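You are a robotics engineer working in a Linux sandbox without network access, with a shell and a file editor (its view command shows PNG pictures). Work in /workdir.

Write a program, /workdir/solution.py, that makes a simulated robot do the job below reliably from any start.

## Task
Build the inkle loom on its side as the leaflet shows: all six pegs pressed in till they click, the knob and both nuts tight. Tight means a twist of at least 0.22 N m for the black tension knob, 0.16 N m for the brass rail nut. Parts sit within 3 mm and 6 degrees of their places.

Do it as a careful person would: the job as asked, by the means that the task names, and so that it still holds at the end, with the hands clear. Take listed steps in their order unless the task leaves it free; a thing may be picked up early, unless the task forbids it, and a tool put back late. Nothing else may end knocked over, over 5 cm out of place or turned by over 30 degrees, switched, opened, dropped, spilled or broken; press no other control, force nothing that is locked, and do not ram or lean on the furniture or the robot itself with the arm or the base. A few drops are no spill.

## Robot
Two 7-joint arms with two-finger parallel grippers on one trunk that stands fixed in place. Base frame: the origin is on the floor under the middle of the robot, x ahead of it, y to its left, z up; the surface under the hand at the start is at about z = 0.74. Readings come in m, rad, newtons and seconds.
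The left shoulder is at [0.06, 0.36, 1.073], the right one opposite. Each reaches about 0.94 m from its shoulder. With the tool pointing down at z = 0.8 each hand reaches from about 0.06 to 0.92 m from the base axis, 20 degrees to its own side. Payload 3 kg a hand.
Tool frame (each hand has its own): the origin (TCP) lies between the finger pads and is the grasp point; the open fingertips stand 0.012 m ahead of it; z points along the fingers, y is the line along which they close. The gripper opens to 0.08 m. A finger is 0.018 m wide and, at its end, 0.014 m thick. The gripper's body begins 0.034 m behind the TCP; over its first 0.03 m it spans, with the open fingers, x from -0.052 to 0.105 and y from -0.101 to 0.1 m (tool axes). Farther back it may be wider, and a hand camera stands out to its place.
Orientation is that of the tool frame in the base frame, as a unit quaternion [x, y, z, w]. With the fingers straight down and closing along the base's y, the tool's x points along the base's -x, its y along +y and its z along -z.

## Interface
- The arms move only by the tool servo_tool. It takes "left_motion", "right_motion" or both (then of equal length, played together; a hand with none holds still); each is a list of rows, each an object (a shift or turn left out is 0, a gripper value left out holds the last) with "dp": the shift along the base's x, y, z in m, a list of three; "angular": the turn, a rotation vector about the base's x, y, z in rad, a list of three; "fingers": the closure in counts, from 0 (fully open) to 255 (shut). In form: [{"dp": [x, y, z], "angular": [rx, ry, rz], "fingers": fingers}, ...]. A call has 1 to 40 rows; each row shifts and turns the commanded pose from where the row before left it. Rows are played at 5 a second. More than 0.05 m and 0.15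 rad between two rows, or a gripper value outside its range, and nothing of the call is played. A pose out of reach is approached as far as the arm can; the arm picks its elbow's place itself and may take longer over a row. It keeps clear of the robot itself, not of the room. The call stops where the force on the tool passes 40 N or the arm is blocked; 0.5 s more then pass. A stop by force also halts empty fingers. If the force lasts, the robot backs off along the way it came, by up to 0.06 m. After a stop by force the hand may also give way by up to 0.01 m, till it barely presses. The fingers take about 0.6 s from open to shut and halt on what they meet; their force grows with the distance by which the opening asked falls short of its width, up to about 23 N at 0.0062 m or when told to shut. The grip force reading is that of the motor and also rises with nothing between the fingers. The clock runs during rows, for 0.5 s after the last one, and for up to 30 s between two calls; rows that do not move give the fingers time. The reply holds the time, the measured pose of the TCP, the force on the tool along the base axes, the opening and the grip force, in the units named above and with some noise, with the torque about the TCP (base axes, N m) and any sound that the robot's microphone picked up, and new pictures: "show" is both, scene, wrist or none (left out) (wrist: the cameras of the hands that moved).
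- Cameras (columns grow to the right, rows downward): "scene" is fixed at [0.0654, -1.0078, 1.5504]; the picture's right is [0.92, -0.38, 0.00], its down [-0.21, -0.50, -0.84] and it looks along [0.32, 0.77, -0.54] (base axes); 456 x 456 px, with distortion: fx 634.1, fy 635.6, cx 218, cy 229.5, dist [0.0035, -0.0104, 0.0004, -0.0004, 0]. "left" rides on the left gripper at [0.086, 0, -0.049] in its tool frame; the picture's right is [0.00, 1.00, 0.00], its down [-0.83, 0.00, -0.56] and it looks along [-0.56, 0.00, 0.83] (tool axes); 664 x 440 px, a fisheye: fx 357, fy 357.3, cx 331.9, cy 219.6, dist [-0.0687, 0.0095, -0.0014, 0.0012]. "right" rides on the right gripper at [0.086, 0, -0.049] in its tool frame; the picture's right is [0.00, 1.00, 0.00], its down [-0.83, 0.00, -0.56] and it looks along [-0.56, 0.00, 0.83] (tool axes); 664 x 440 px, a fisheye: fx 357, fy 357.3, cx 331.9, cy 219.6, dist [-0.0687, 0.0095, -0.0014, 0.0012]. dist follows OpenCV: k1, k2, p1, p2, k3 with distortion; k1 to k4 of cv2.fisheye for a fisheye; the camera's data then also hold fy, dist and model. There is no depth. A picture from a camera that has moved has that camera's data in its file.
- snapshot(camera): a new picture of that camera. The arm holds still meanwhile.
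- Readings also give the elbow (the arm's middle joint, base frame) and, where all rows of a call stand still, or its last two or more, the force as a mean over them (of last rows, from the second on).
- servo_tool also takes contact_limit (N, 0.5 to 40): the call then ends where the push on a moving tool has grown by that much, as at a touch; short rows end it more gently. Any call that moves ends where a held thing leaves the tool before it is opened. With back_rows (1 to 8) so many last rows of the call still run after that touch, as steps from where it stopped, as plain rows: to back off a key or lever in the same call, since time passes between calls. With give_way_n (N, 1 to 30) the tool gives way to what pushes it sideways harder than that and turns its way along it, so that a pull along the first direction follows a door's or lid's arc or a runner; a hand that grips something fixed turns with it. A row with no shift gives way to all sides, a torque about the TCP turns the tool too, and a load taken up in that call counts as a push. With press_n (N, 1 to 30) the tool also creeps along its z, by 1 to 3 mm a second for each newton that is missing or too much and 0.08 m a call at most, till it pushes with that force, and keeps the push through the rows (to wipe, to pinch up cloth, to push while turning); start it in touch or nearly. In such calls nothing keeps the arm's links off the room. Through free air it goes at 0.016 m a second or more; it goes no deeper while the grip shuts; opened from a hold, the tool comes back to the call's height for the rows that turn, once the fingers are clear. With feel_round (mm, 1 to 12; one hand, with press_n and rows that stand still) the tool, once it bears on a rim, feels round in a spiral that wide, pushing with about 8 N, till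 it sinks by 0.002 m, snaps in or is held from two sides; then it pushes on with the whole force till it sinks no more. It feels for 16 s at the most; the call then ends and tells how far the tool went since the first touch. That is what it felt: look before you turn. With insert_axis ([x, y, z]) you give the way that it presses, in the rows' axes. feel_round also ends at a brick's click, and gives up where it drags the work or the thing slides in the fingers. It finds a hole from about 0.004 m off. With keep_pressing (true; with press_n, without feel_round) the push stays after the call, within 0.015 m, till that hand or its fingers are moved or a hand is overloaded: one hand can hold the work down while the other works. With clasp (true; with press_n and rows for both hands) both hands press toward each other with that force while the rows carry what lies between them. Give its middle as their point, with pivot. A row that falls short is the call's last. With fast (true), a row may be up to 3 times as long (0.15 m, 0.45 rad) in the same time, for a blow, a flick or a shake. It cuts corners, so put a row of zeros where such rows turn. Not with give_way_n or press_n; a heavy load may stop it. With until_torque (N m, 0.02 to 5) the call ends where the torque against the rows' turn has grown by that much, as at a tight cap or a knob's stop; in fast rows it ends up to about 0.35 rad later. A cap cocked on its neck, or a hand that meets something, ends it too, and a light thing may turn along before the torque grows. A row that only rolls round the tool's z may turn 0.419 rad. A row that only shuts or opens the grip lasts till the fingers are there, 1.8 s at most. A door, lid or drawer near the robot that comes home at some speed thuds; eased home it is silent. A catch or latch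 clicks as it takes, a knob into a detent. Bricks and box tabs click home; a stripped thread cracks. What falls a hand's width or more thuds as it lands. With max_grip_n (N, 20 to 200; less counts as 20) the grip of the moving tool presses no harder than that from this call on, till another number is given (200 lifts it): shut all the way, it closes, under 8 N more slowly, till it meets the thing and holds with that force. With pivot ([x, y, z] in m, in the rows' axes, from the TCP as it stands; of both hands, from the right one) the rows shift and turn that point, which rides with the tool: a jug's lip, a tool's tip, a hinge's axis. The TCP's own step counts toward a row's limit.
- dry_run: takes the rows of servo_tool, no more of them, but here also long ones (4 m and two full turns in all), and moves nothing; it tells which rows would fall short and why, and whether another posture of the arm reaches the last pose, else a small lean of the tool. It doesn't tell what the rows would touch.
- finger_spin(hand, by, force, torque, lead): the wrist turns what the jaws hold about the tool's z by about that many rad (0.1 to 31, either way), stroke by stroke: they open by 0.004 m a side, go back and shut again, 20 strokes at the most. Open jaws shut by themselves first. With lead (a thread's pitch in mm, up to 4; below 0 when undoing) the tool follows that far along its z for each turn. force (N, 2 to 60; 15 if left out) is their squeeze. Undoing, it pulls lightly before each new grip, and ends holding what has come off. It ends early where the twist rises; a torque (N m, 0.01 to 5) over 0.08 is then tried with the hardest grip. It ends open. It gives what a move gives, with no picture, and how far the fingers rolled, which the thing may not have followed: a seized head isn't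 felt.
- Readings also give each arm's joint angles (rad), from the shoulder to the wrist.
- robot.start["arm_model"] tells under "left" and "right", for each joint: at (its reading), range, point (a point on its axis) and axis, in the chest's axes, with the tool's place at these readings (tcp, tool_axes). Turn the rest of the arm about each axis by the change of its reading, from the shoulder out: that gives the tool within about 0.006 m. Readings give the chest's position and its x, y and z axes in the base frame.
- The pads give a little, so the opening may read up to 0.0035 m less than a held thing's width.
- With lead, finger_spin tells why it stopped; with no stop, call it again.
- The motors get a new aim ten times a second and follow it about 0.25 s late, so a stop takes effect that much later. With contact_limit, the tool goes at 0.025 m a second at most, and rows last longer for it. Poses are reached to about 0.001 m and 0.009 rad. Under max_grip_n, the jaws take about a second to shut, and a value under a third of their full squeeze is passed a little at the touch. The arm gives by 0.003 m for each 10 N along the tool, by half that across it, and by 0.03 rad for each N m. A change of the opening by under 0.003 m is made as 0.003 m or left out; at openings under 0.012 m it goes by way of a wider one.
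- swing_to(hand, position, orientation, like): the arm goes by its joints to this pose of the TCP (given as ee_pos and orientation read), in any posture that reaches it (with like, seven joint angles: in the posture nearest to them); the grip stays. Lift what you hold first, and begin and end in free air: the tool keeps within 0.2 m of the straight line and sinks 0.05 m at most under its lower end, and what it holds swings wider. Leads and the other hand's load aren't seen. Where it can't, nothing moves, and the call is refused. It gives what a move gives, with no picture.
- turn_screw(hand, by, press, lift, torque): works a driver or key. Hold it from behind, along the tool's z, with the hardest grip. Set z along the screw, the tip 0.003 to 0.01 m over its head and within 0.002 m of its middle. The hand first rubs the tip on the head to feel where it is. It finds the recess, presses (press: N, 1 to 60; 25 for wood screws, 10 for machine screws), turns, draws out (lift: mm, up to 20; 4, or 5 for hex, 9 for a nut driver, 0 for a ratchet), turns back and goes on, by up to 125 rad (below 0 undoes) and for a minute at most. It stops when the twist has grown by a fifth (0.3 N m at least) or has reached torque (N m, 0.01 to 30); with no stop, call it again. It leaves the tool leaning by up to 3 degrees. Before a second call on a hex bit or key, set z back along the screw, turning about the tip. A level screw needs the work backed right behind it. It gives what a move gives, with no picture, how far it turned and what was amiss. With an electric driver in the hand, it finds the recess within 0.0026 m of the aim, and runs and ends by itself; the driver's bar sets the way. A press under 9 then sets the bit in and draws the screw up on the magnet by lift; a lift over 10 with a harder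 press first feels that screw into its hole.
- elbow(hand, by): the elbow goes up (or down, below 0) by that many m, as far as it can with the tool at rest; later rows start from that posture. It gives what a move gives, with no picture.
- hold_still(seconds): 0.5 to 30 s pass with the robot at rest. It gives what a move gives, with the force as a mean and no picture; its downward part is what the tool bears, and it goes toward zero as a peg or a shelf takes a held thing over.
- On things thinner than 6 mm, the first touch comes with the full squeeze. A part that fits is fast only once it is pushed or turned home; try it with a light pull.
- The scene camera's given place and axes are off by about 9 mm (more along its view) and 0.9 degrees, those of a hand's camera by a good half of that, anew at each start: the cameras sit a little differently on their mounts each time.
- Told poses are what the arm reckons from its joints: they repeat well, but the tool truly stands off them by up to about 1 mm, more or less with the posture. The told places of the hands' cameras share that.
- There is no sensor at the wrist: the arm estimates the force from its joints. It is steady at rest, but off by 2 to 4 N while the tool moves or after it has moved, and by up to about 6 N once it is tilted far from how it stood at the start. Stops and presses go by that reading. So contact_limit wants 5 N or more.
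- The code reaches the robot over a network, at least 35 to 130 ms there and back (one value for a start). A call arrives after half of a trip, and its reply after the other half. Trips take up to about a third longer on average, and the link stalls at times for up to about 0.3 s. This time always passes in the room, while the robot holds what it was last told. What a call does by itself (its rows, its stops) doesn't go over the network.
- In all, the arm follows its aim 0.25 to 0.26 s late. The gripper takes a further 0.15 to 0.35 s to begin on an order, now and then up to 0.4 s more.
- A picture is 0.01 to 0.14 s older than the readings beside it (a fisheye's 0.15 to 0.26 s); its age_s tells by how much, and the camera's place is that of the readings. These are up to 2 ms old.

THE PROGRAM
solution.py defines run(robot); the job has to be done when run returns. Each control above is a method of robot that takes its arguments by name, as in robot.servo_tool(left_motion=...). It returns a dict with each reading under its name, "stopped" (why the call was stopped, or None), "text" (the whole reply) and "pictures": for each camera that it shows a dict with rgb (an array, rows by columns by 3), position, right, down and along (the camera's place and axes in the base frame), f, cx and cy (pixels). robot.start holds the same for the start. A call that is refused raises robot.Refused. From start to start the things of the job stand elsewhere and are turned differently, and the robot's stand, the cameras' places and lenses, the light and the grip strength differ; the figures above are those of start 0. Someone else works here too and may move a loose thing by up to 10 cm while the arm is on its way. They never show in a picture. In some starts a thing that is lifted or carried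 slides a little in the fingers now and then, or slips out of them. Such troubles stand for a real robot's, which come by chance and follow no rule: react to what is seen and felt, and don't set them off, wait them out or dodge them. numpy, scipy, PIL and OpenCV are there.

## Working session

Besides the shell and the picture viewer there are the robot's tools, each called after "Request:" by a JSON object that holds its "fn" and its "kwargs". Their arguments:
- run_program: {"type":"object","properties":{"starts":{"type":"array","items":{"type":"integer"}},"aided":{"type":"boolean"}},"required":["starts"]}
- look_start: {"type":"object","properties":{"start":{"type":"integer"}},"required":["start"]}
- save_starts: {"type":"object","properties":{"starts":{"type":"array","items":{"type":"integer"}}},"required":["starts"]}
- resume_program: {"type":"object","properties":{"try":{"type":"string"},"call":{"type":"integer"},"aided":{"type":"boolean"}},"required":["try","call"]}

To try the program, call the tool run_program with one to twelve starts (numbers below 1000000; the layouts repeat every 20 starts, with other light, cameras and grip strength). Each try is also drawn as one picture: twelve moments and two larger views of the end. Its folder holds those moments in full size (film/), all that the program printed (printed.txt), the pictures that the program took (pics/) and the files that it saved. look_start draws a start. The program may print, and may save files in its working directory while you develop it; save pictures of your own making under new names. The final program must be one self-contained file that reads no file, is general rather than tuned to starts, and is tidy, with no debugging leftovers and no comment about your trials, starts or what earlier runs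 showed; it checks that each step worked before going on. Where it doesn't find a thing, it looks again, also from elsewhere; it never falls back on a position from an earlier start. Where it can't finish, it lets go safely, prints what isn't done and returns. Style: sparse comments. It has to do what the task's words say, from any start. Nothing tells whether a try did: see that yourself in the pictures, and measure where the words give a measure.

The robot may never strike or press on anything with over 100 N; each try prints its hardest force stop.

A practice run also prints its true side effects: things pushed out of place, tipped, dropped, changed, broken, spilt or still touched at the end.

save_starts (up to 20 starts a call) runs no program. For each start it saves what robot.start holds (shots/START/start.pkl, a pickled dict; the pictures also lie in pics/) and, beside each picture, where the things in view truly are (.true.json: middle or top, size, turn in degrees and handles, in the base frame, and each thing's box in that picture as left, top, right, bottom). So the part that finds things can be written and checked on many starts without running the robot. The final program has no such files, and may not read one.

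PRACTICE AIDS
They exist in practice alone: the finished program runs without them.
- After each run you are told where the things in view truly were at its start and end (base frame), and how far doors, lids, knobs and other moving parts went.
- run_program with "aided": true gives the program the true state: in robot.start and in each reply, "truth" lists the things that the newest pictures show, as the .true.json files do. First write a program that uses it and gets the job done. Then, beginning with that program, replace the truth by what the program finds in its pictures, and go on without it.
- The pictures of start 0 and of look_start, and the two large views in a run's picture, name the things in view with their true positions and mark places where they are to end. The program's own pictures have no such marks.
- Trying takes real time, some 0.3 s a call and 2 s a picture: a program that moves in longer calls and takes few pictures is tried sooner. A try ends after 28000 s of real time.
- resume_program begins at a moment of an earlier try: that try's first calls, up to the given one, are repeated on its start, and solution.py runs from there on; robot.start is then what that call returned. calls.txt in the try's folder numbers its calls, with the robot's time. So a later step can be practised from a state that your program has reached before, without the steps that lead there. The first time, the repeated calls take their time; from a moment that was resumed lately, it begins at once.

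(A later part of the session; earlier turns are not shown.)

```bash
cd /workdir && cat src/6_bench.py
```

```text
# ---------------------------------------------------------------- keeping track of the kit

SEEN = 0.3
PLATES = {BOARD: (BOARD_Z, range(-12, 13, 2), 0.3), FRAME: (FRAME_Z, range(0, 360, 4), 0.3),
          HOLDER: (0.768, range(0, 180, 3), 0.47), RAIL: (0.764, range(0, 180, 3), 0.6)}


class Bench(Cell):
    """Finds the parts and follows where they are."""

    def __init__(self, robot):
        super().__init__(robot)
        self.frame, self.holder, self.rail = (Thing(shape, pose()) for shape in (FRAME, HOLDER, RAIL))
        self.small = self.washer, self.sleeve, self.knob, *self.nuts = [
            Thing(shape, pose()) for shape in (WASHER, SLEEVE, KNOB, NUT, NUT)]
        self.pegs = self.socketed()
        self.things += [self.frame, self.holder, self.rail, *self.small, *self.pegs]

    def socketed(self):
        """A peg for each socket of the holder, beginning on the side of the frame."""
        pegs = [Thing(PEG, pose(np.array([*at, 79]) * MM), self.holder) for at in SOCKETS]
        return sorted(pegs, key=lambda peg: length(peg.position - self.right.chain.shoulder))

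    def within(self, points):
        """Whether the points lie where this kit is laid out."""
        x, y = np.moveaxis(apply(inverse(self.board.T), points)[..., :2], -1, 0)
        return (-0.22 < x) & (x < 0.2) & (-0.6 < y) & (y < 0.53)

    def overview(self, arm, spot):
        return self.look(arm, spot, 0.4, -heading(spot - arm.chain.shoulder), 0.5)

    def scans(self, near):
        """Pictures from above, from one place after another, beginning near the given point."""
        spots = [apply(self.board.T, [x, y, 0]) for y in (0, -0.33, 0.33) for x in (0.03, -0.08)]
        for spot in sorted(spots, key=lambda spot: length(spot - near)):
            yield self.overview(self.nearest(spot), spot)

    def survey(self):
        views = []
        for view in self.scans(self.board.position):
            views.append(view)
            if self.match(self.board, views) and self.match(self.frame, views):
                break
        else:
            raise Trouble("the frame on its board is not in sight")
        for arm, y in ((self.right, -0.33), (self.left, 0.33)):
            views.append(self.overview(arm, apply(self.board.T, [0.03, y, 0])))
            self.calibrate(arm)
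        for plate in (self.board, self.holder, self.rail):
            self.match(plate, views)
        for part in self.small:
            places = [(place, score - length(place - view.T[:3, 3])) for view in views for place, score in self.candidates(part, view)]
            if places:
                part.put(pose(max(places, key=lambda pair: pair[1])[0]))
        self.count_pegs()

    def calibrate(self, arm):
        """Learns how the hand's camera is mounted, from views of the frame."""
        for _ in range(3):
            middle = apply(self.frame.T, [0.02, 0.07, 0])
            views = [self.look(arm, middle, *way) for way in
                     ((0.26, -1.7, 0.1), (0.22, -0.9, 0.6), (0.3, 0, -0.1), (0.22, 0.7, 0.6), (0.25, 1.5, 0.1))]
            arm.lens.error = np.zeros(6)
            fit(self.frame, views, [], (20, 20, 0.3, 0, 0, 6), (20, 12, 8, 5, 3, 2), lens=True)
            if min(quality(self.frame, view, []) for view in views) > SEEN:
                return
            arm.lens.error = np.zeros(6)
            self.find_plate(self.frame)
        raise Trouble("the camera could not be checked on the frame")

    def match(self, plate, views):
        """Finds a flat thing in the pictures; tells whether it is there."""
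        z, yaws, least = PLATES[plate.shape]
        hidden = [self.holder] if plate is self.rail else []
        T, score = find_flat(plate.shape, views, z, np.radians(yaws), hidden, None if plate is self.board else self.within)
        before, enough = plate.T, SEEN if views[0].lens.error.any() else SEEN / 2
        found = score > least and fit(plate.put(T), views, self.others(plate), (15, 15, 0.3, 0, 0, 4), (12, 8, 5, 3, 2)) > enough
        if not found:
            plate.put(before)
        return found

    def find_plate(self, plate):
        if not any(self.match(plate, [view]) for view in self.scans(plate.position)):
            raise Trouble(f"the {plate.shape.name} is not in sight")

    def level(self, points):
        """The height of what lies flat under the points."""
        scene = Scene([self.floor, self.frame, self.holder])
        scene.keep(~scene.round)
        return np.array([1 - scene.cast(np.array([x, y, 1]), -Z[None])[0][0] for x, y, _ in points])

    def sunk(self, part):
        """How deep the part would lie in the surface under its middle."""
        return self.level([part.position])[0] - apply(part.T, skin(part.shape))[:, 2].min()

    def raise_out(self, part):
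        return part.put(shifted(part.T, Z * self.sunk(part) * (0 < self.sunk(part) < 0.004)), part.parent)

    def candidates(self, part, view):
        """Where the picture has something that may be this part, and how likely it is."""
        known = [thing.only(part.shape.solids[0].stuff) for thing in self.others(part)]
        middle, found = 0.025 if part is self.sleeve else 0.008, []
        for place, score in blobs(view, part.shape, known, FRAME_Z + middle):
            on_plate = self.level([place])[0] > FRAME_Z - 0.005
            place = place if on_plate else view.on_level(view.project(place), BOARD_Z + middle)
            if self.within(place - 0.025 * X):
                found.append((place, score * (0.5 if on_plate else 1)))
        return found

    def examine(self, part):
        """Looks at a loose round part from two sides, and at its neighbours; tells whether it is there."""
        target, arm = part.position, self.nearest(part.position)
        views = [self.look(arm, target, 0.2, yaw, -0.2) for yaw in (-0.9, 0.9)]
        found = []
        for thing in [part] + [thing for thing in self.small if thing.parent is None and thing is not part]:
            places = [(min(length(place - thing.position), 0.05) - 0.02 * score, place)
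                      for view in views for place, score in self.candidates(thing, view) if length(place - target) < 0.14]
            guesses = [place for _, place in sorted(places, key=lambda pair: pair[0])]
            for guess in [*guesses[:4], target] if thing is part else guesses[:1]:
                seen, score = recognise(thing.shape, views, guess, self.others(thing))
                if score > SEEN and self.sunk(seen) < 0.012:
                    found.append(self.raise_out(thing.put(seen.T)))
                    break
        return part in found

    def find(self, part):
        """Brings the pose of a loose part up to date, searching for it if need be."""
        if part is self.rail:
            return self.find_rail()
        before = part.position
        if self.within(before) and self.examine(part):
            if length(part.position - before) < 0.04 or self.examine(part):
                return
        for view in self.scans(before):
            places = sorted(self.candidates(part, view), key=lambda pair: -pair[1])[:10]
            seen = sorted((recognise(part.shape, [view], place, self.others(part)) for place, _ in places), key=lambda pair: -pair[1])
            if any(self.examine(part.put(thing.T)) for thing, score in seen[:2] if score > SEEN / 3):
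                return
        part.put(pose())
        raise Trouble(f"the {part.shape.name} is not in sight")

    def count_pegs(self):
        """Sees which sockets of the holder have a peg, and searches for the pegs that are missing."""
        self.find_plate(self.holder)
        middle, full = self.holder.position + 0.04 * Z, self.socketed()
        views = [self.look(self.nearest(middle), middle, 0.24, yaw, 0.1) for yaw in (-0.9, 0.9)]
        waiting = [peg for peg in self.pegs if peg.parent in (None, self.holder)]
        lost = [peg.T for peg in waiting if peg.parent is None]
        fit(self.holder, views, self.others(self.holder, *waiting) + full, (4, 4, 0.5, 0, 0, 2))
        standing = [peg for peg in full if fit(peg, views, self.others(*waiting), (1.5, 1.5, 1, 1, 1, 0), (4, 2)) > SEEN]
        for peg, seen in zip(waiting, standing):
            peg.put(seen.T, self.holder)
        for peg in waiting[len(standing):]:
            self.find(peg.put(lost.pop() if lost else self.holder.T))

    def find_rail(self):
        for _ in range(2):
            rail, arm = self.rail, self.nearest(self.rail.position)
            if self.within(rail.position):
                ahead = wrap(2 * heading(rail.T[:3, 1])) / 2 - heading(rail.position - arm.chain.shoulder)
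                views = [self.look(arm, rail.position, 0.25, ahead + yaw, pitch) for yaw, pitch in ((0, 0.6), (-1, 0.2))]
                self.match(rail, views)
                starts = [rail.T @ pose(axes=rot(X * roll)) for roll in (0, -0.4, 0.4)]
                if fit_best(rail, starts, views, self.others(rail), (10, 10, 10, 20, 20, 20), (12, 8, 5, 3, 2)) > 0.5:
                    return
            self.find_plate(rail)
        raise Trouble("the rail is not clearly seen")

    def sight(self, plate, view, *guesses):
        """Follows the frame or the holder in a close picture."""
        before, trials = plate.T, []
        for T in (before, *guesses):
            trials.append((fit(plate.put(T), [view], self.others(plate), (4, 4, 0.5, 0, 0, 2), (12, 7, 4, 2)), plate.T))
        score, T = max(trials, key=lambda trial: trial[0])
        plate.put(T if score > 0.45 else before)
        if score <= 0.45:
            raise Trouble(f"the {plate.shape.name} is not where it was")
```

```bash
cd /workdir && cat src/7_job.py
```

```text
# ---------------------------------------------------------------- handling parts

YAWS = np.radians(np.arange(0, 360, 15))
PITCHES = (0, -0.2, 0.25, -0.4, 0.5, -0.55, 0.65, 0.78, 0.9)
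LIFTS = np.array([4, 5.5, 7, 8.5, 10, 11.5, 13]) * MM
ABOUT_FACE, UPSIDE_DOWN = pose(axes=rot(Z * np.pi)), pose(axes=DOWN)
# Heights in mm of a part's origin over the frame: where it meets its seat, and where it ends.
Seat = namedtuple("Seat", "at entry home")
# local is the part's pose in the tool's frame; lean is the hand's tilt at which it would stand upright.
Grasp = namedtuple("Grasp", "arm hand local lean merit")


def girth(part):
    return 2 * part.shape.solids[0].half[1]


def gape(part):
    return girth(part) + 0.013


def stroke(part):
    return girth(part), gape(part)


def rise(hand):
    """The steepest way up in the plane of the fingers."""
    return unit(Z - hand[2, 1] * hand[:3, 1])


def upright(local, axes, point):
    """The hand's pose, turned as little as may be from the axes, that holds a part upright at the point."""
    axes = turn_onto(axes @ local[:3, 2], Z) @ axes
    return pose(point - axes @ local[:3, 3], axes)


def round_grips(part):
    """Ways to take a round part: the lean, the part's pose and the hand's poses."""
    either_way = part.shape in (WASHER, SLEEVE)
    for T in (part.T, part.T @ UPSIDE_DOWN)[:1 + either_way]:
        axis = T[:3, 2]
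        if either_way and axis[2] < -0.1:
            continue
        point = apply(T, Z * MM * {PEG: (-10, -14), SLEEVE: (25, 15)}.get(part.shape, (0, 0))[int(axis[2] < 0.7)])
        for yaws in [YAWS] if length(axis[:2]) < 0.01 else [[heading(axis)], [heading(-axis)]]:
            tilt = np.arctan2(axis @ rot(Z * yaws[0])[:, 0], axis[2])
            for pitch in {*PITCHES, np.clip(tilt, min(PITCHES), max(PITCHES)).round(3)}:
                yield wrap(pitch - tilt), T, [pose(point, hand_axes(yaw, pitch)) for yaw in yaws]


def rail_grips(rail):
    """Ways to take the rail; a grip off its middle counts as a lean, too."""
    T = rail.T if rail.axis[2] > 0 else rail.T @ UPSIDE_DOWN
    roll = np.arcsin(T[2, 1])
    for offset, lean in product(np.arange(0, 125, 5) * MM, np.arange(0, max(abs(roll) - 0.05, 0.01), 0.08)):
        middle = T @ pose(axes=rot(-X * np.copysign(lean, roll)))
        yield lean + 4 * offset, T, [middle @ turn @ pose(side * offset * X) @ UPSIDE_DOWN
                                     for turn, side in product((pose(), ABOUT_FACE), (-1, 1))]


class Handler(Bench):
    """Picks parts up and sets them down."""

    def seated(self, seat, height):
        return self.frame.T @ pose(np.array([*seat.at, height]) * MM)

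    def height(self, part):
        return (part.position[2] - self.frame.position[2]) / MM

    def seat_pose(self, arm, part, local, seat):
        """The best pose for putting the part on its seat, and its merit."""
        T = self.seated(seat, max(seat.home, seat.entry - 25))
        if part is self.rail:
            poses = [T @ inverse(local), T @ ABOUT_FACE @ inverse(local)]
        else:
            poses = [upright(local, hand_axes(yaw), T[:3, 3]) for yaw in YAWS]
        merit = self.rate(arm, poses, stroke(part), part)
        best = np.argmax([m + (m > 0) * 0.1 * (1 + T[:3, 1] @ arm.T[:3, 1]) for m, T in zip(merit, poses)])
        return poses[best], merit[best]

    def grasps(self, part):
        """Each arm's best grasp, in one list for each lean, the least lean first."""
        ways = rail_grips(part) if part is self.rail else round_grips(part)
        highest = {WASHER: 13, RAIL: 10}.get(part.shape, 11.5) * MM
        for lean, T, hands in sorted(ways, key=lambda way: abs(way[0])):
            found = []
            for arm in self.arms:
                for lift in LIFTS[(LIFTS <= highest) & (LIFTS * abs(hands[0][2, 0]) < 6.5 * MM)]:
                    poses = [shifted(hand, rise(hand) * lift) for hand in hands]
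                    merit = self.rate(arm, poses, stroke(part), part)
                    if merit.max() > 0:
                        hand = poses[merit.argmax()]
                        merit = min(merit.max(), 1) - 80 * lift - length(part.position - arm.chain.shoulder)
                        found.append(Grasp(arm, hand, inverse(hand) @ T, lean, merit))
                        break
            yield found

    def fetch(self, part, seat):
        """Takes the part in a grasp from which it can go on its seat, setting it down between if need be."""
        if part.parent in self.arms:
            return part.parent
        for _ in range(6):
            if part.parent is None:
                self.find(part)
            options = []
            for grasps in self.grasps(part):
                options += grasps
                fitting = [grasp for grasp in grasps
                           if part.shape not in THREADS or (part.axis[2] > 0.9999 and abs(grasp.lean) < 0.01)]
                merits = [self.seat_pose(grasp.arm, part, grasp.local, seat)[1] for grasp in fitting]
                ranked = [(grasp.merit + min(merit, 1), grasp) for grasp, merit in zip(fitting, merits) if merit > 0]
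                if ranked:
                    return self.pick(part, max(ranked, key=lambda pair: pair[0])[1])
            if not options or part is self.rail:
                raise Trouble(f"the fingers can't get at the {part.shape.name}")
            self.lay(self.pick(part, min(options, key=lambda grasp: (
                abs(grasp.lean - np.clip(grasp.lean, min(PITCHES), max(PITCHES))) + 0.2 * abs(grasp.lean) - 0.3 * grasp.merit))), seat)
        raise Trouble(f"the {part.shape.name} won't stand upright")

    def pick(self, part, grasp):
        arm, hand, up, others = grasp.arm, grasp.hand, rise(grasp.hand), self.others(part)
        part.put(hand @ grasp.local, part.parent)
        arm.open(gape(part))
        facing = wrap(heading(np.cross(hand[:3, 1], Z)) - heading(part.position - arm.chain.shoulder))
        yaw = facing - np.copysign(np.pi / 2, facing)
        side = self.look(arm, part.position, *((0.23, yaw, 0.4) if part is self.rail else (0.16, yaw, -0.1)))
        if part.parent is self.holder:
            self.sight(self.holder, side)
            hand = part.T @ inverse(grasp.local)
        self.travel(arm, shifted(hand, up * 0.055))
        views, seen = [side, self.snap(arm)], part.copy()
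        turn = (0, 0, 2) if part is self.rail else (2, 2, 2) if abs(part.axis[2]) < 0.9999 else (0, 0, 0)
        fit(seen, views, others, (3, 3, 3, *turn), (10, 6, 4, 2))
        if min(quality(seen, view, others) for view in views) < 0.22:
            raise Trouble(f"the {part.shape.name} is not where it was")
        self.raise_out(seen)
        slew = rot(Z * rotvec(seen.T[:3, :3] @ part.T[:3, :3].T)[2])
        hand = pose(hand[:3, 3] + seen.position - part.position, slew @ hand[:3, :3])
        part.put(seen.T, part.parent)
        above = shifted(hand, up * 0.014)
        arm.creep(above)
        arm.settle(above)
        shallow = part is self.washer and grasp.local[2, 3] > 0.008
        if arm.lower(0.014 + 4 * MM * shallow, 0.003, up):
            hand = shifted(hand, up * ((arm.T - hand)[:3, 3] @ up + 0.5 * MM))
        for _ in range(3):
            arm.settle(hand)
            local = inverse(arm.T) @ part.T
            arm.open(0)
            excess = arm.opening - girth(part)
            if -4 * MM < excess < 2.5 * MM:
                break
            arm.open(gape(part))
            hand = shifted(hand, up * np.copysign(MM, excess))
        else:
            raise Trouble(f"the fingers missed the {part.shape.name}")
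        self.taken_from = Thing(part.shape, part.local, part.parent)
        long_way = local[:3, 0 if part is self.rail else 2]
        local = pose(local[:3, 3] * [1, 0, 1], turn_onto(long_way, long_way * [1, 0, 1]) @ local[:3, :3])
        arm.load = part.put(arm.T @ local, arm)
        arm.shift(Z * 0.025, 0.006)
        return arm

    def release(self, arm, parent=None):
        part, arm.load = arm.load, None
        part.put(part.T, parent)
        arm.open(gape(part))

    def set_down(self, arm, goal, parent=None):
        self.travel(arm, shifted(goal, Z * 0.015))
        arm.settle(shifted(goal, Z * 0.015))
        if arm.lower(0.018, 0.003):
            arm.shift(Z * MM)
        self.release(arm, parent)
        arm.shift(Z * 0.04, 0.01)

    def put_back(self, arm):
        if arm.load:
            self.set_down(arm, self.taken_from.T @ inverse(arm.load.local), self.taken_from.parent)

    def lay(self, arm, seat):
        """Sets the load down on a free spot of the board as upright as the hand can; a tall part else on its side."""
        part = arm.load
        lean = np.arctan2(part.local[0, 2], -part.local[2, 2])
        limit = {PEG: -1, SLEEVE: 0.2}.get(part.shape, np.pi)
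        tilts = [(wrap(pitch - lean), pitch) for pitch in {*PITCHES, np.clip(lean, min(PITCHES), max(PITCHES))}]
        tilts.sort(key=lambda pair: abs(pair[0]) if abs(pair[0]) < limit else 1 + abs(abs(pair[0]) - np.pi / 2))
        users = [user for user in self.arms if self.seat_pose(user, part, shifted(UPSIDE_DOWN, Z * LIFTS[0]), seat)[1] > 0]
        spots = apply(self.board.T, [(x, y, 0) for x in np.arange(-0.06, 0.13, 0.02) for y in np.arange(-0.33, 0.34, 0.02)])
        raised = Thing(Shape("rests", FLOOR.solids[2:]), self.floor.T)
        free = Scene([raised, *self.others(self.floor, part)]).distances(spots + 0.005 * Z).min(0)
        far = np.max([np.min([length((spots - user.chain.shoulder)[:, :2]) for user in group], 0)
                      for group in (users or self.arms, [arm])], 0)
        order = np.argsort(0.5 * np.maximum(far - 0.68, 0) + 0.01 * length(spots - part.position) - np.minimum(free, 0.075))
        for (tilt, pitch), spot in product(tilts[:5], spots[order[:120:4]]):
            poses = []
            for yaw in YAWS:
                axes = hand_axes(yaw, pitch)
                points = apply(part.local, skin(part.shape)) @ axes.T
                poses.append(pose(spot - [*points.mean(0)[:2], points[:, 2].min() - 2 * MM], axes))
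            merit = self.rate(arm, poses, stroke(part))
            if abs(tilt) > 0.45:
                ends = np.array([(T @ part.local)[:3, 2] for T in poses])
                merit = np.where(merit > 0, merit + 0.5 + 0.5 * ends @ unit(arm.chain.shoulder - spot), -1)
            if merit.max() > 0:
                return self.set_down(arm, poses[merit.argmax()])
        raise Trouble(f"there is no room to set the {part.shape.name} down")


# ---------------------------------------------------------------- the job

# Where to try next, in mm along the hand's x and y, when a part has missed its seat.
SEARCH = [(0, 0), (0, 0), (1.3, 0), (-1.3, 0), (0, 1.3), (0, -1.3), (2.6, 0), (-2.6, 0),
          (1.5, 1.5), (-1.5, -1.5), (1.5, -1.5), (-1.5, 1.5)]
SLIDES = (0, 2.5, 5, 7.5)
TRIES = 10
THREADS = {KNOB: (1.25, 0.28), NUT: (1.0, 0.2)}


class Job(Handler):
    def sight_load(self, arm, view, slack, drops=(0,)):
        """Follows the held part, which may have slid in the fingers; slack counts in its own axes."""
        part = arm.load
        seen = Thing(part.shape, pose(), part.copy())
        starts = [shifted(part.T, -Z * drop * MM) for drop in drops]
        if fit_best(seen, starts, [view], self.others(part), slack, (12, 7, 4, 2), lead=0.15) > 0.2:
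            part.put(seen.T, arm)

    def approach(self, arm, seat):
        hand, merit = self.seat_pose(arm, arm.load, arm.load.local, seat)
        if merit < 0:
            raise Trouble(f"the {arm.load.shape.name} can't get to its seat in this grasp")
        self.travel(arm, shifted(hand, Z * (seat.entry + 22 - max(seat.home, seat.entry - 25)) * MM))

    def engage(self, arm, seat):
        """Brings a round part over its seat and lowers it until it has entered."""
        part, clicks = arm.load, arm.clicks
        self.approach(arm, seat)
        across, hover = unit(arm.T[:3, 1] * [1, 1, 0]), 8 if part.shape is PEG else 4
        for k, (x, y) in enumerate(SEARCH):
            if k < 2:
                view, drops = self.snap(arm), SLIDES if k == 0 and part.shape is not PEG else (0,)
                self.sight_load(arm, view, (0.4 + 0.3 * k, 0.4 + 0.3 * k, 0.8, 1.5, 1.5, 0), drops)
                self.sight(self.frame, view)
            point = self.seated(seat, seat.entry + hover)[:3, 3] + (x * np.cross(across, Z) + y * across) * MM
            goal = upright(part.local, arm.T[:3, :3], point)
            arm.creep(goal)
            arm.settle(goal, apply(part.local, Z * skin(part.shape)[:, 2].min()))
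            bears = arm.lower((hover + 7 + 3 * (part.shape is PEG)) * MM)
            if part.shape is PEG:
                # In its hole a peg yields to a light push; beside the hole it does not.
                if arm.clicks > clicks or not bears or arm.press(9) > 1.2 * MM:
                    return
            elif self.height(part) < seat.entry - 4:
                return
            elif k == 0:
                part.put(shifted(part.T, Z * MM * (seat.entry - self.height(part))), arm)
            arm.shift(Z * MM * hover)
        raise Trouble(f"the {part.shape.name} does not find its seat")

    def engage_rail(self, arm, seat):
        """Lowers the rail onto both studs. An end that misses tips it in the fingers, which shows."""
        rail, slack, hung = self.rail, (0.1, 0.5, 3, 0, 3, 0.5), np.ones(2)
        self.approach(arm, seat)
        for x, y in SEARCH[1:]:
            view = self.snap(arm)
            self.sight_load(arm, view, slack, SLIDES)
            self.sight(self.frame, view)
            T = self.seated(seat, seat.entry + 4)
            if T[:3, 0] @ rail.T[:3, 0] < 0:
                T = T @ ABOUT_FACE
            aside = y * hung
            goal = T @ pose(np.array([x, aside.mean(), 0]) * MM, rot(Z * (aside[1] - aside[0]) / 320)) @ inverse(rail.local)
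            arm.creep(goal)
            arm.settle(goal, rail.local[:3, 3], 0.002)
            arm.lower(0.011)
            self.sight_load(arm, self.snap(arm), slack)
            ends = apply(inverse(self.frame.T) @ rail.T, np.array([(*at, 0) for at in STUDS]) * MM)[:, 2] / MM
            hung = ends > seat.entry - 3
            if not hung.any():
                return
            arm.shift(Z * 0.025, 0.008)
        raise Trouble("the rail does not find its studs")

    def gauge(self, part, seat, view):
        """How many mm above its home the part stands on its seat, or None if it is not seen there."""
        self.sight(self.frame, view)
        seen = Thing(part.shape, pose(), self.frame)
        starts = [self.seated(seat, height) for height in np.arange(seat.home, min(seat.entry, seat.home + 13), 3)]
        slack = {PEG: (1.5, 1.5, 3, 2, 2, 0), RAIL: (0.4, 0.4, 3, 1, 3, 0.2)}.get(part.shape, (0.4, 0.4, 3, 1, 1, 0))
        if fit_best(seen, starts, [view], self.others(part), slack, (6, 4, 2)) > 0.25:
            part.put(seen.T, self.frame)
            return self.height(part) - seat.home

    def inspect(self, arm, part, seat):
        arm.shift(Z * 0.05, 0.015)
        gap = self.gauge(part, seat, self.snap(arm))
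        for yaw in (-0.9, 0.9):
            if gap is None:
                gap = self.gauge(part, seat, self.look(arm, self.seated(seat, seat.home)[:3, 3], 0.18, yaw, 0.1))
        if gap is None:
            part.put(pose([*part.position[:2], BOARD_Z]))
            raise Trouble(f"the {part.shape.name} is not on its seat")
        return gap

    def straddle(self, part, seat, openings, above):
        """Puts a hand over a part that is on its seat, the TCP so many mm above the part's origin."""
        poses = [pose(part.position + Z * above * MM, hand_axes(yaw)) for yaw in YAWS]
        merit, arm = max(((self.rate(arm, poses, openings, part), arm) for arm in self.arms), key=lambda pair: pair[0].max())
        if merit.max() < 0:
            raise Trouble(f"no hand gets at the {part.shape.name}")
        goal = poses[merit.argmax()]
        arm.open(max(openings))
        self.travel(arm, shifted(goal, Z * 0.04))
        self.gauge(part, seat, self.snap(arm))
        goal[:2, 3] = part.position[:2]
        arm.creep(goal)
        arm.settle(goal)
        return arm

    def press_in(self, peg, seat):
        """Presses a peg home in the grip or, if that does not make it click, with the fingertips."""
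        clicks = self.left.clicks + self.right.clicks
        if peg.parent is not self.frame:
            arm = self.fetch(peg, seat)
            self.engage(arm, seat)
            if self.left.clicks + self.right.clicks == clicks:
                arm.press(17)
            if self.left.clicks + self.right.clicks == clicks and self.height(peg) > seat.entry - 5:
                raise Trouble("the peg does not enter its hole")
            self.release(arm, self.frame)
            arm.shift(Z * 0.03)
        if self.left.clicks + self.right.clicks == clicks:
            arm = self.straddle(peg, seat, (0,), 20)
            if not arm.lower(0.012 + (self.height(peg) - seat.home) * MM):
                peg.put(pose([*peg.position[:2], BOARD_Z]))
                raise Trouble("the peg is not in its hole")
            arm.press(32)
            gap = arm.T[2, 3] - 0.012 - self.seated(seat, seat.home)[2, 3]
            arm.shift(Z * 0.03)
            if self.left.clicks + self.right.clicks == clicks and gap > 1.5 * MM:
                raise Trouble("the peg is not home")

    def slip_on(self, part, seat):
        arm = self.fetch(part, seat)
        (self.engage_rail if part is self.rail else self.engage)(arm, seat)
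        drops = np.arange(0, self.height(part) - seat.home + 4, 2) * MM
        free = self.rate(arm, [shifted(arm.T, -Z * drop) for drop in drops], stroke(part), part) > 0
        arm.lower(drops[np.cumprod(free).sum() - 1] * free[0], 0.003)
        if self.height(part) > seat.entry - (5 if part is self.rail else 15):
            raise Trouble(f"the {part.shape.name} sticks on its way down")
        self.release(arm, self.frame)
        if self.inspect(arm, part, seat) > 2:
            raise Trouble(f"the {part.shape.name} is not home")

    def screw_on(self, part, seat):
        lead, torque = THREADS[part.shape]
        if part.parent is self.frame:
            arm = self.straddle(part, seat, stroke(part), 4)
        else:
            arm = self.fetch(part, seat)
            self.engage(arm, seat)
            arm.lower(0.006)
            arm.load = None
            part.put(part.T, self.frame)
        for _ in range(8):
            stopped = arm.call("finger_spin", hand=arm.side, by=4 * np.pi, lead=lead, torque=torque)["stopped"]
            gap = self.gauge(part, seat, self.snap(arm))
            if gap is None:
                break
            arm.settle(pose(self.seated(seat, seat.home + gap + 4)[:3, 3], turn_onto(arm.T[:3, 2], -Z) @ arm.T[:3, :3]))
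            if stopped and gap < 1.5:
                self.tighten(arm, part, seat)
                if self.inspect(arm, part, seat) < 2:
                    return
                break
        self.inspect(arm, part, seat)
        raise Trouble(f"the {part.shape.name} is not tight")

    def tighten(self, arm, part, seat):
        """Turns on with the hardest grip until the frame turns along or the fingers must have slipped."""
        centre, start = self.seated(seat, 0)[:3, 3], heading(self.frame.T[:3, 0])
        rolls = [pose(centre, rot(-Z * turn)) @ pose(-centre) for turn in (0.04, 0.08)]
        arm.open(0)
        with suppress(Trouble):
            for _ in range(8):
                arm.play([{"angular": [0, 0, -0.02]}] * 4)
                self.sight(self.frame, self.snap(arm), *[roll @ self.frame.T for roll in rolls])
                if abs(wrap(heading(self.frame.T[:3, 0]) - start)) > 0.04:
                    break
        arm.open(gape(part))

    def steps(self):
        holes = sorted(HOLES, key=lambda at: -length(self.seated(Seat(at, 0, 0), 0)[:3, 3] - self.left.chain.shoulder))
        return [*[(self.press_in, peg, Seat(at, 91, 80)) for peg, at in zip(self.pegs, holes)],
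                (self.slip_on, self.washer, Seat(BOLT, BOLT_TIP + 1.5, 1.5)),
                (self.slip_on, self.sleeve, Seat(BOLT, BOLT_TIP + 35, 38)),
                (self.screw_on, self.knob, Seat(BOLT, BOLT_TIP + 11.5, 84.5)),
                (self.slip_on, self.rail, Seat((0, 0), STUD_TIP + 6, POST_TOP + 6)),
                *[(self.screw_on, nut, Seat(at, STUD_TIP + 11.5, POST_TOP + 23.5)) for nut, at in zip(self.nuts, STUDS)]]

    def recover(self, part, seat):
        """Sees where things are now. A load is put back, unless it was just the frame that had moved."""
        before = self.seated(seat, 0)
        self.find_plate(self.frame)
        if length((self.seated(seat, 0) - before)[:3, 3]) < 0.005:
            for arm in self.arms:
                self.put_back(arm)
        if part.shape is PEG:
            self.count_pegs()

    def attempt(self, step, *task):
        for count in range(TRIES):
            try:
                if count and task:
                    self.recover(*task)
                return step(*task)
            except self.mishaps as trouble:
                if count == TRIES - 1:
                    raise
                print(f"Trying again, as {trouble}.")

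    def build(self):
        todo = [*self.pegs, self.washer, self.sleeve, self.knob, self.rail, *self.nuts]
        try:
            self.attempt(self.survey)
            for step, part, seat in self.steps():
                self.attempt(step, part, seat)
                part.put(self.seated(seat, seat.home), self.frame)
                todo.remove(part)
            print("The loom is built.")
        except self.mishaps as trouble:
            print(f"Giving up, as {trouble}. Not done: {', '.join(part.shape.name for part in todo)}.")
        for action, arm in product((self.put_back, self.put_back, self.park), self.arms):
            with suppress(*self.mishaps):
                action(arm)


def run(robot):
    Job(robot).build()
```

Request:
{"fn": "resume_program", "kwargs": {"try": "023_start0", "call": 364, "aided": true}}

```text
start 0: the program ran to its end; ended at 594 s after 180 calls; force stops 0; side effects: none; picture: runs/024_start0/film.png
truly, at the start (base frame, m): loom frame middle [0.542, 0.001, 0.812], turned 90.0 degrees; steel loom washer middle [0.473, -0.293, 0.758], turned -90.0 degrees; dark tension sleeve middle [0.619, -0.256, 0.785], turned 100.0 degrees; dark side rail middle [0.403, -0.043, 0.763], turned -90.0 degrees; warp peg middle [0.483, 0.282, 0.801], turned -90.0 degrees; warp peg middle [0.483, 0.227, 0.801], turned -90.0 degrees; warp peg middle [0.543, 0.282, 0.801], turned -90.0 degrees; warp peg middle [0.543, 0.227, 0.801], turned -90.0 degrees; warp peg middle [0.603, 0.282, 0.801], turned -90.0 degrees; warp peg middle [0.603, 0.227, 0.801], turned -90.0 degrees; black tension knob middle [0.48, -0.378, 0.758], turned -90.0 degrees; brass rail nut middle [0.549, -0.395, 0.758], turned -108.0 degrees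; brass rail nut middle [0.657, -0.328, 0.758], turned -97.0 degrees; warp peg holder middle [0.543, 0.254, 0.759], turned -90.0 degrees; loom leaflet middle [0.863, 0.049, 0.873], turned -86.0 degrees; green project board middle [0.533, -0.043, 0.748], turned -90.0 degrees
truly, at the end (base frame, m): loom frame middle [0.527, -0.076, 0.812], turned 88.0 degrees; steel loom washer middle [0.473, -0.293, 0.758], turned -90.0 degrees; dark tension sleeve middle [0.617, -0.273, 0.785], turned 99.0 degrees; dark side rail middle [0.403, -0.043, 0.763], turned -90.0 degrees; warp peg middle [0.729, 0.065, 0.753], turned 48.0 degrees; warp peg middle [0.595, -0.114, 0.803], turned -92.0 degrees; warp peg middle [0.519, 0.054, 0.803], turned -92.0 degrees; warp peg middle [0.599, -0.012, 0.803], turned -92.0 degrees; warp peg middle [0.456, 0.056, 0.803], turned -93.0 degrees; warp peg middle [0.451, -0.109, 0.803], turned -131.0 degrees; black tension knob middle [0.48, -0.378, 0.758], turned -90.0 degrees; brass rail nut middle [0.549, -0.395, 0.758], turned -108.0 degrees; brass rail nut middle [0.657, -0.328, 0.758], turned -97.0 degrees; swift arm middle [0.63, 0.692, 0.748], turned -90.0 degrees
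```

```bash
cd /workdir && cat dev/drive.py && cat dev/lg.sh && cat build.sh && cat dev/ed.py && cat dev/off.py
```

```text
import sys,os,pickle,time,traceback,json; sys.path.insert(0,'/workdir/dev')
import numpy as np, sol
from sol import *
np.set_printoptions(precision=1,suppress=True,linewidth=200)
LOG=open('log.txt','w',buffering=1)
def log(*a): print(*a,file=LOG)
S={'depth':0,'n':0,'pic':0,'truth':[],'job':None}
NAMES={'peg':'warp peg','washer':'steel loom washer','sleeve':'dark tension sleeve','knob':'black tension knob','nut':'brass rail nut','rail':'dark side rail','frame':'loom frame','holder':'warp peg holder'}
MID={'peg':(0,0,-45.5),'knob':(0,0,-3),'nut':(0,0,-3),'frame':(0,71,42.5),'holder':(0,0,-9)}
def err(t):
    c=apply(t.T,np.array(MID.get(t.shape.name,(0,0,0)))*MM)
    L=[x for x in S['truth'] if x['name']==NAMES.get(t.shape.name)]
    if not L: return ''
    x=min(L,key=lambda x:length(c-x['centre']))
    return 'err%s tilt %.1f/%s'%((c-x['centre'])*1000,np.degrees(angle(t.axis,Z)),x['tilt'])
class Spy:
    def __init__(s,robot): s.r=robot; s.start=robot.start; s.Refused=robot.Refused
    def __getattr__(s,n):
        def f(**k):
            r=getattr(s.r,n)(**k); S['n']+=1
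            if n=='snapshot': S['picture']=r['pictures'][k['camera']]; S['truth']=r.get('truth') or []; S['pic']+=1
            ind=' '*S['depth']
            if n=='dry_run':
                if 'fall short' in r['text']: log(ind,'DRY',r['text'][:200])
                return r
            h=k.get('hand') or ('left' if 'left_motion' in k else 'right')
            extra=[l for l in r['text'].split('\n') if l.startswith(('heard','fingers rolled','strokes'))]
            shut=k.get(h+'_motion',[{}])[0].get('fingers')==255
            if n!='snapshot' and (shut or r.get('stopped') or extra or S.get('loud')):
                log(ind,'#%d'%S['n'],n,h,np.array(r[h+'_ee_pos'])*1000,'F',r[h+'_wrist_force'],'Tz',r[h+'_torque'][2],'w',r[h+'_width'],(r['stopped'] or '').replace('the force on the tool changed by as much as was asked','touch')[:70].split(';')[0],*extra)
            return r
        return f
def short(a):
    if isinstance(a,Thing): return a.shape.name
    if isinstance(a,Arm): return a.side
    if isinstance(a,Grasp): return '%s yaw%.2f pitch%.2f lean%.2f local%s m%.2f'%(a.arm.side,heading(np.cross(a.hand[:3,1],Z)),np.arcsin(a.hand[2,0]),a.lean,a.local[:3,3]*1000,a.merit)
    if isinstance(a,Seat): return str(a.at)
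    if isinstance(a,(float,np.floating)): return '%.3f'%a
    if isinstance(a,(bool,np.bool_,int)): return str(a)
    return ''
def spy_on(cls,name,loud=False):
    if not hasattr(cls,name): return
    orig=getattr(cls,name)
    def f(self,*a,**k):
        log(' '*S['depth']+name,*[x for x in map(short,a) if x],'[#%d p%d t%d]'%(S['n'],S['pic'],S['job'].left.readings['t'])); S['depth']+=1; was=S.get('loud'); S['loud']=loud or was
        try:
            r=orig(self,*a,**k)
            if r is not None and short(r) and not isinstance(r,Arm): log(' '*S['depth']+'->',short(r))
            return r
        except Trouble as e:
            if not getattr(e,'told',0): log(' '*S['depth']+'TROUBLE',e,'[#%d p%d]'%(S['n'],S['pic'])); e.told=1
            raise
        finally: S['depth']-=1; S['loud']=was
    setattr(cls,name,f)
def spy_fit(name):
    orig=getattr(sol,name)
    def f(thing,*a,**k):
        if S.get('infit'): return orig(thing,*a,**k)
        S['infit']=1; before=None if name=='recognise' else thing.T.copy()
        try: r=orig(thing,*a,**k)
        finally: S['infit']=0
        if name=='recognise': log(' '*S['depth']+'recognise',thing.name,'q%.2f'%r[1],r[0].position*1000,err(r[0]))
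        elif length(thing.position-before[:3,3])<1e-6: log(' '*S['depth']+'q',thing.shape.name,'%.2f'%r)
        else: log(' '*S['depth']+name,thing.shape.name,'q%.2f'%r,'moved',(thing.position-before[:3,3])*1000,'turn',np.degrees(rotvec(thing.T[:3,:3]@before[:3,:3].T)) if name=='fit' else np.degrees(thing.axis[:2]),err(thing),'p%d'%S['pic'])
        return r
    setattr(sol,name,f)
for n in ('fit','fit_best','recognise'): spy_fit(n)
for n in 'survey calibrate match find_plate examine find fetch pick lay set_down engage gauge straddle press_in slip_on screw_on recover fetch_rail mount_rail find_rail count_pegs engage_rail tighten check'.split(): spy_on(Job,n)
spy_on(Arm,'press',True); spy_on(Arm,'swing')
VIEWS=[]
snap0=Cell.snap
def snap(self,arm):
    v=snap0(self,arm)
    VIEWS.append(dict(n=S['pic'],picture=dict(S['picture'],rgb=cv2.imencode('.png',S['picture']['rgb'])[1]),T=v.fingers.T,opening=arm.opening,side=arm.side,truth=S['truth'],things=[(t.shape.name,t.T.copy(),t is arm.load) for t in self.things]))
    return v
Cell.snap=snap
def drive(robot,only=None,body=None):
    t0=time.time(); job=S['job']=Job(Spy(robot))
    if only:
        steps0=job.steps; job.steps=lambda:[steps0()[k] for k in only]
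    try: (body or Job.build)(job)
    except Trouble as e: log('FAILED',e); print('FAILED')
    except Exception: log(traceback.format_exc()); print(traceback.format_exc()[-300:])
    pickle.dump(dict(views=VIEWS,lens={a.side:(a.lens.error,a.lens.grey) for a in job.arms}),open('views.pkl','wb'))
    log('END real %d s cpu %d s calls %d pics %d'%(time.time()-t0,time.process_time(),S['n'],S['pic']))
#!/bin/bash
# lg.sh run start [from-pattern] [lines]
f=/workdir/runs/$(printf %03d $1)_start$2/log.txt
awk -v p="${3:-^(press_in|slip_on|screw_on|hang_rail|mount_rail)}" '$0~p{on=1} on' $f | grep -v "^  File\|^    r=\|~~~\|^ *q \|gauge\|-> True" | sed 's/servo_tool //; s/stopped in row/row/; s/ (\(left\|right\) hand)//; s/\[#\([0-9]*\) p\([0-9]*\) t[0-9]*\]/#\1p\2/; s/  */ /2g; s/turn \[-*0\. *-*0\. *-*0\.\]//' | cut -c1-150 | head -${4:-60}
#!/bin/bash
cat /workdir/src/[0-9]_*.py > /workdir/dev/sol.py
def sub(p,*pairs):
    p='/workdir/'+p; s=open(p).read()
    for a,b in pairs:
        assert s.count(a)==1,(p,a,s.count(a))
        s=s.replace(a,b)
    open(p,'w').write(s)
def method(p,name,new):
    import re
    p='/workdir/'+p; s=open(p).read()
    m=re.search(r'^( *)def %s\(.*?(?=^\n(?:\n*)(?:\1def |\1@|class |def |# ---|[A-Z_]+ =)|\Z)'%name,s,re.S|re.M)
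    open(p,'w').write(s[:m.start()]+new+s[m.end():])
from rv import *
class Fake:
    class Refused(Exception): pass
    def __init__(s,start): s.start=pickle.load(open(f'/workdir/shots/{int(start)%20}/start.pkl','rb'))
def job_at(V,n,start):
    j=Job(Fake(start)); v=V[n]
    j.board.put(v.things[0].T)
    for t,s in zip(j.things[2:],v.things[2:]): t.put(s.T)
    return j
```

```bash
cd /workdir && grep -n "TOUCH\|STATE\|TROUBLE\|FAILED\|Error\|END" runs/024_start0/log.txt | cut -c1-220; tail -50 runs/024_start0/log.txt | cut -c1-200
```

```text
38:TOUCH 0.07 0.0699 765.4 0.5
46:TOUCH 0.045 0.0451 765.4 -0.9
54:TOUCH 0.03 0.03 764.9 0.7
62:TOUCH 0.015 0.0151 763.5 0.7
71:TOUCH 0 0.0 764.9 0.5
91:STATE [([0.541, 0.0, 0.812], 0, 91.0)] [-0.2  0.1  0. ] -0.2
94:STATE [([0.545, 0.001, 0.824], 5, 90.0)] [-0.1  0.1 -0.1] -8.2
97:STATE [([0.546, 0.003, 0.836], 8, 91.0)] [ 0.1  0.1 -0.1] -8.8
100:STATE [([0.547, 0.005, 0.848], 11, 91.0)] [-0.1  0.1  0. ] -7.5
103:STATE [([0.558, 0.057, 0.847], 11, 105.0)] [-0.5 -0.2 -0. ] -6.3
106:STATE [([0.558, 0.057, 0.847], 11, 104.0)] [-0.5 -0.2 -0. ] -6.6
109:STATE [([0.527, -0.076, 0.812], 0, 88.0)] [-0.1 -0.1  0. ] -1.1
112:STATE [([0.527, -0.076, 0.812], 0, 88.0)] [-0.3 -0.   0.1] -1.2
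115:STATE [([0.527, -0.076, 0.812], 0, 88.0)] [-0.2 -0.   0.1] 16.2
119:STATE [([0.527, -0.076, 0.812], 0, 88.0)] [-0.1 -0.   0. ] -2.9
123:END real 275 s cpu 5 s calls 180 pics 24
 #129 servo_tool right [ 420.3 -329.9  910.2] F [-0.9, -1.4, -1.1] Tz -0.01 w 0.0 
 #131 servo_tool right [ 358.6 -640.9 1030.3] F [0.5, 0.8, -0.6] Tz -0.06 w 0.0 
 #132 servo_tool right [ 360.7 -640.1 1030.3] F [0.6, 0.6, 0.0] Tz -0.01 w 0.0 
 #134 servo_tool left [530.3 -36.3 913.5] F [-0.8, 0.2, -1.7] Tz -0.02 w 0.0321 
 #135 servo_tool left [532.8 -33.1 874.1] F [1.3, 0.5, -1.1] Tz 0.03 w 0.0321 
 #136 hold_still right [ 360.8 -639.3 1030.1] F [0.7, 1.1, 0.7] Tz 0.0 w 0.0 
fit frame q0.82 moved [0.4 0.  0.4] turn [ 0. -0. -0.] err[ 1.4 -0.  -0.2] tilt 0.0/0 p14
 #138 servo_tool left [531.  -35.3 832.8] F [0.1, 1.4, -0.2] Tz 0.17 w 0.0321 
 #139 servo_tool left [532.  -35.6 833. ] F [-0.1, 1.3, -0.7] Tz 0.13 w 0.0321 
 #140 servo_tool left [531.9 -35.7 833. ] F [0.1, 1.2, -0.7] Tz 0.12 w 0.0321 
 #141 servo_tool left [531.4 -35.2 832.9] F [0.6, 1.3, -0.6] Tz 0.12 w 0.0321 
 #142 servo_tool left [531.1 -35.3 832.8] F [0.5, 1.2, -0.4] Tz 0.12 w 0.0321 
 #143 servo_tool left [532.6 -34.8 832.7] F [0.3, 1.3, -1.3] Tz 0.07 w 0.0321 
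 #144 servo_tool left [531.  -35.4 832.8] F [0.3, 1.0, -0.8] Tz 0.07 w 0.0321 
 #145 servo_tool left [531.5 -34.7 832.9] F [0.1, 0.7, -0.2] Tz 0.03 w 0.0181 
 #146 hold_still right [ 360.7 -639.5 1030. ] F [0.4, 1.1, 0.4] Tz 0.03 w 0.0 
 #147 hold_still right [ 360.7 -639.5 1030. ] F [0.3, 1.0, 0.4] Tz 0.05 w 0.0 
STATE [([0.541, 0.0, 0.812], 0, 91.0)] [-0.2  0.1  0. ] -0.2
 #149 servo_tool left [531.  -34.9 848.4] F [1.1, -0.8, -7.3] Tz -0.11 w 0.0181 
 #150 hold_still right [ 360.8 -639.6 1030. ] F [-0.3, 1.9, -0.2] Tz 0.06 w 0.0 
STATE [([0.545, 0.001, 0.824], 5, 90.0)] [-0.1  0.1 -0.1] -8.2
 #152 servo_tool left [531.1 -35.2 863.6] F [1.2, -3.0, -8.8] Tz -0.04 w 0.0181 
 #153 hold_still right [ 360.8 -639.5 1030. ] F [-1.2, 2.0, -0.2] Tz 0.01 w 0.0 
STATE [([0.546, 0.003, 0.836], 8, 91.0)] [ 0.1  0.1 -0.1] -8.8
 #155 servo_tool left [531.3 -35.2 878.2] F [0.9, -2.1, -7.8] Tz 0.01 w 0.0181 
 #156 hold_still right [ 360.8 -639.6 1030. ] F [-1.2, 2.0, -0.2] Tz 0.01 w 0.0 
STATE [([0.547, 0.005, 0.848], 11, 91.0)] [-0.1  0.1  0. ] -7.5
 #158 servo_tool left [551.5  14.9 878.4] F [-1.6, 0.9, -6.3] Tz 0.01 w 0.0184 
 #159 hold_still right [ 360.8 -639.5 1030. ] F [-0.9, 0.9, 0.0] Tz 0.02 w 0.0 
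STATE [([0.558, 0.057, 0.847], 11, 105.0)] [-0.5 -0.2 -0. ] -6.3
 #161 hold_still right [ 360.8 -639.5 1030. ] F [-1.0, 1.0, 0.0] Tz 0.02 w 0.0 
 #162 hold_still right [ 360.8 -639.5 1030. ] F [-0.9, 1.0, -0.1] Tz 0.02 w 0.0 
STATE [([0.558, 0.057, 0.847], 11, 104.0)] [-0.5 -0.2 -0. ] -6.6
 #164 servo_tool left [ 532.3 -115.2  878.1] F [-1.0, 0.8, -6.5] Tz 0.03 w 0.0181 
 #165 hold_still right [ 360.7 -639.5 1030. ] F [-0.6, 0.3, 1.3] Tz -0.03 w 0.0  heard: pop
STATE [([0.527, -0.076, 0.812], 0, 88.0)] [-0.1 -0.1  0. ] -1.1
 #167 servo_tool left [602.1 -35.4 878.1] F [0.9, -0.6, -0.8] Tz 0.15 w 0.0181 
 #168 hold_still right [ 360.7 -639.6 1030. ] F [-0.6, 0.4, 1.2] Tz -0.02 w 0.0 
STATE [([0.527, -0.076, 0.812], 0, 88.0)] [-0.3 -0.   0.1] -1.2
 #170 servo_tool left [604.7 -37.2 844.9] F [-0.2, -0.8, 15.9] Tz 0.13 w 0.0181 
 #171 hold_still right [ 360.3 -639.5 1030.2] F [-1.0, -0.1, 0.6] Tz 0.02 w 0.0 
STATE [([0.527, -0.076, 0.812], 0, 88.0)] [-0.2 -0.   0.1] 16.2
 #173 servo_tool left [605.2 -37.4 844.7] F [-0.3, 0.0, -3.4] Tz 0.17 w 0.0321 
 #174 servo_tool left [602.8 -35.3 883.5] F [0.7, -0.4, -2.8] Tz 0.06 w 0.0321 
 #175 hold_still right [ 360.7 -639.5 1030. ] F [-0.3, -0.7, 1.5] Tz 0.02 w 0.0 
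STATE [([0.527, -0.076, 0.812], 0, 88.0)] [-0.1 -0.   0. ] -2.9
 #177 servo_tool left [602.2 -35.4 911.1] F [1.2, 0.8, -1.8] Tz -0.06 w 0.0321 
 #179 servo_tool left [ 359.8  641.1 1030.2] F [0.2, 1.2, -0.6] Tz 0.17 w 0.0321 
 #180 servo_tool left [ 360.1  639.9 1030.3] F [-0.1, 1.3, -0.4] Tz 0.17 w 0.0321 
END real 275 s cpu 5 s calls 180 pics 24
```

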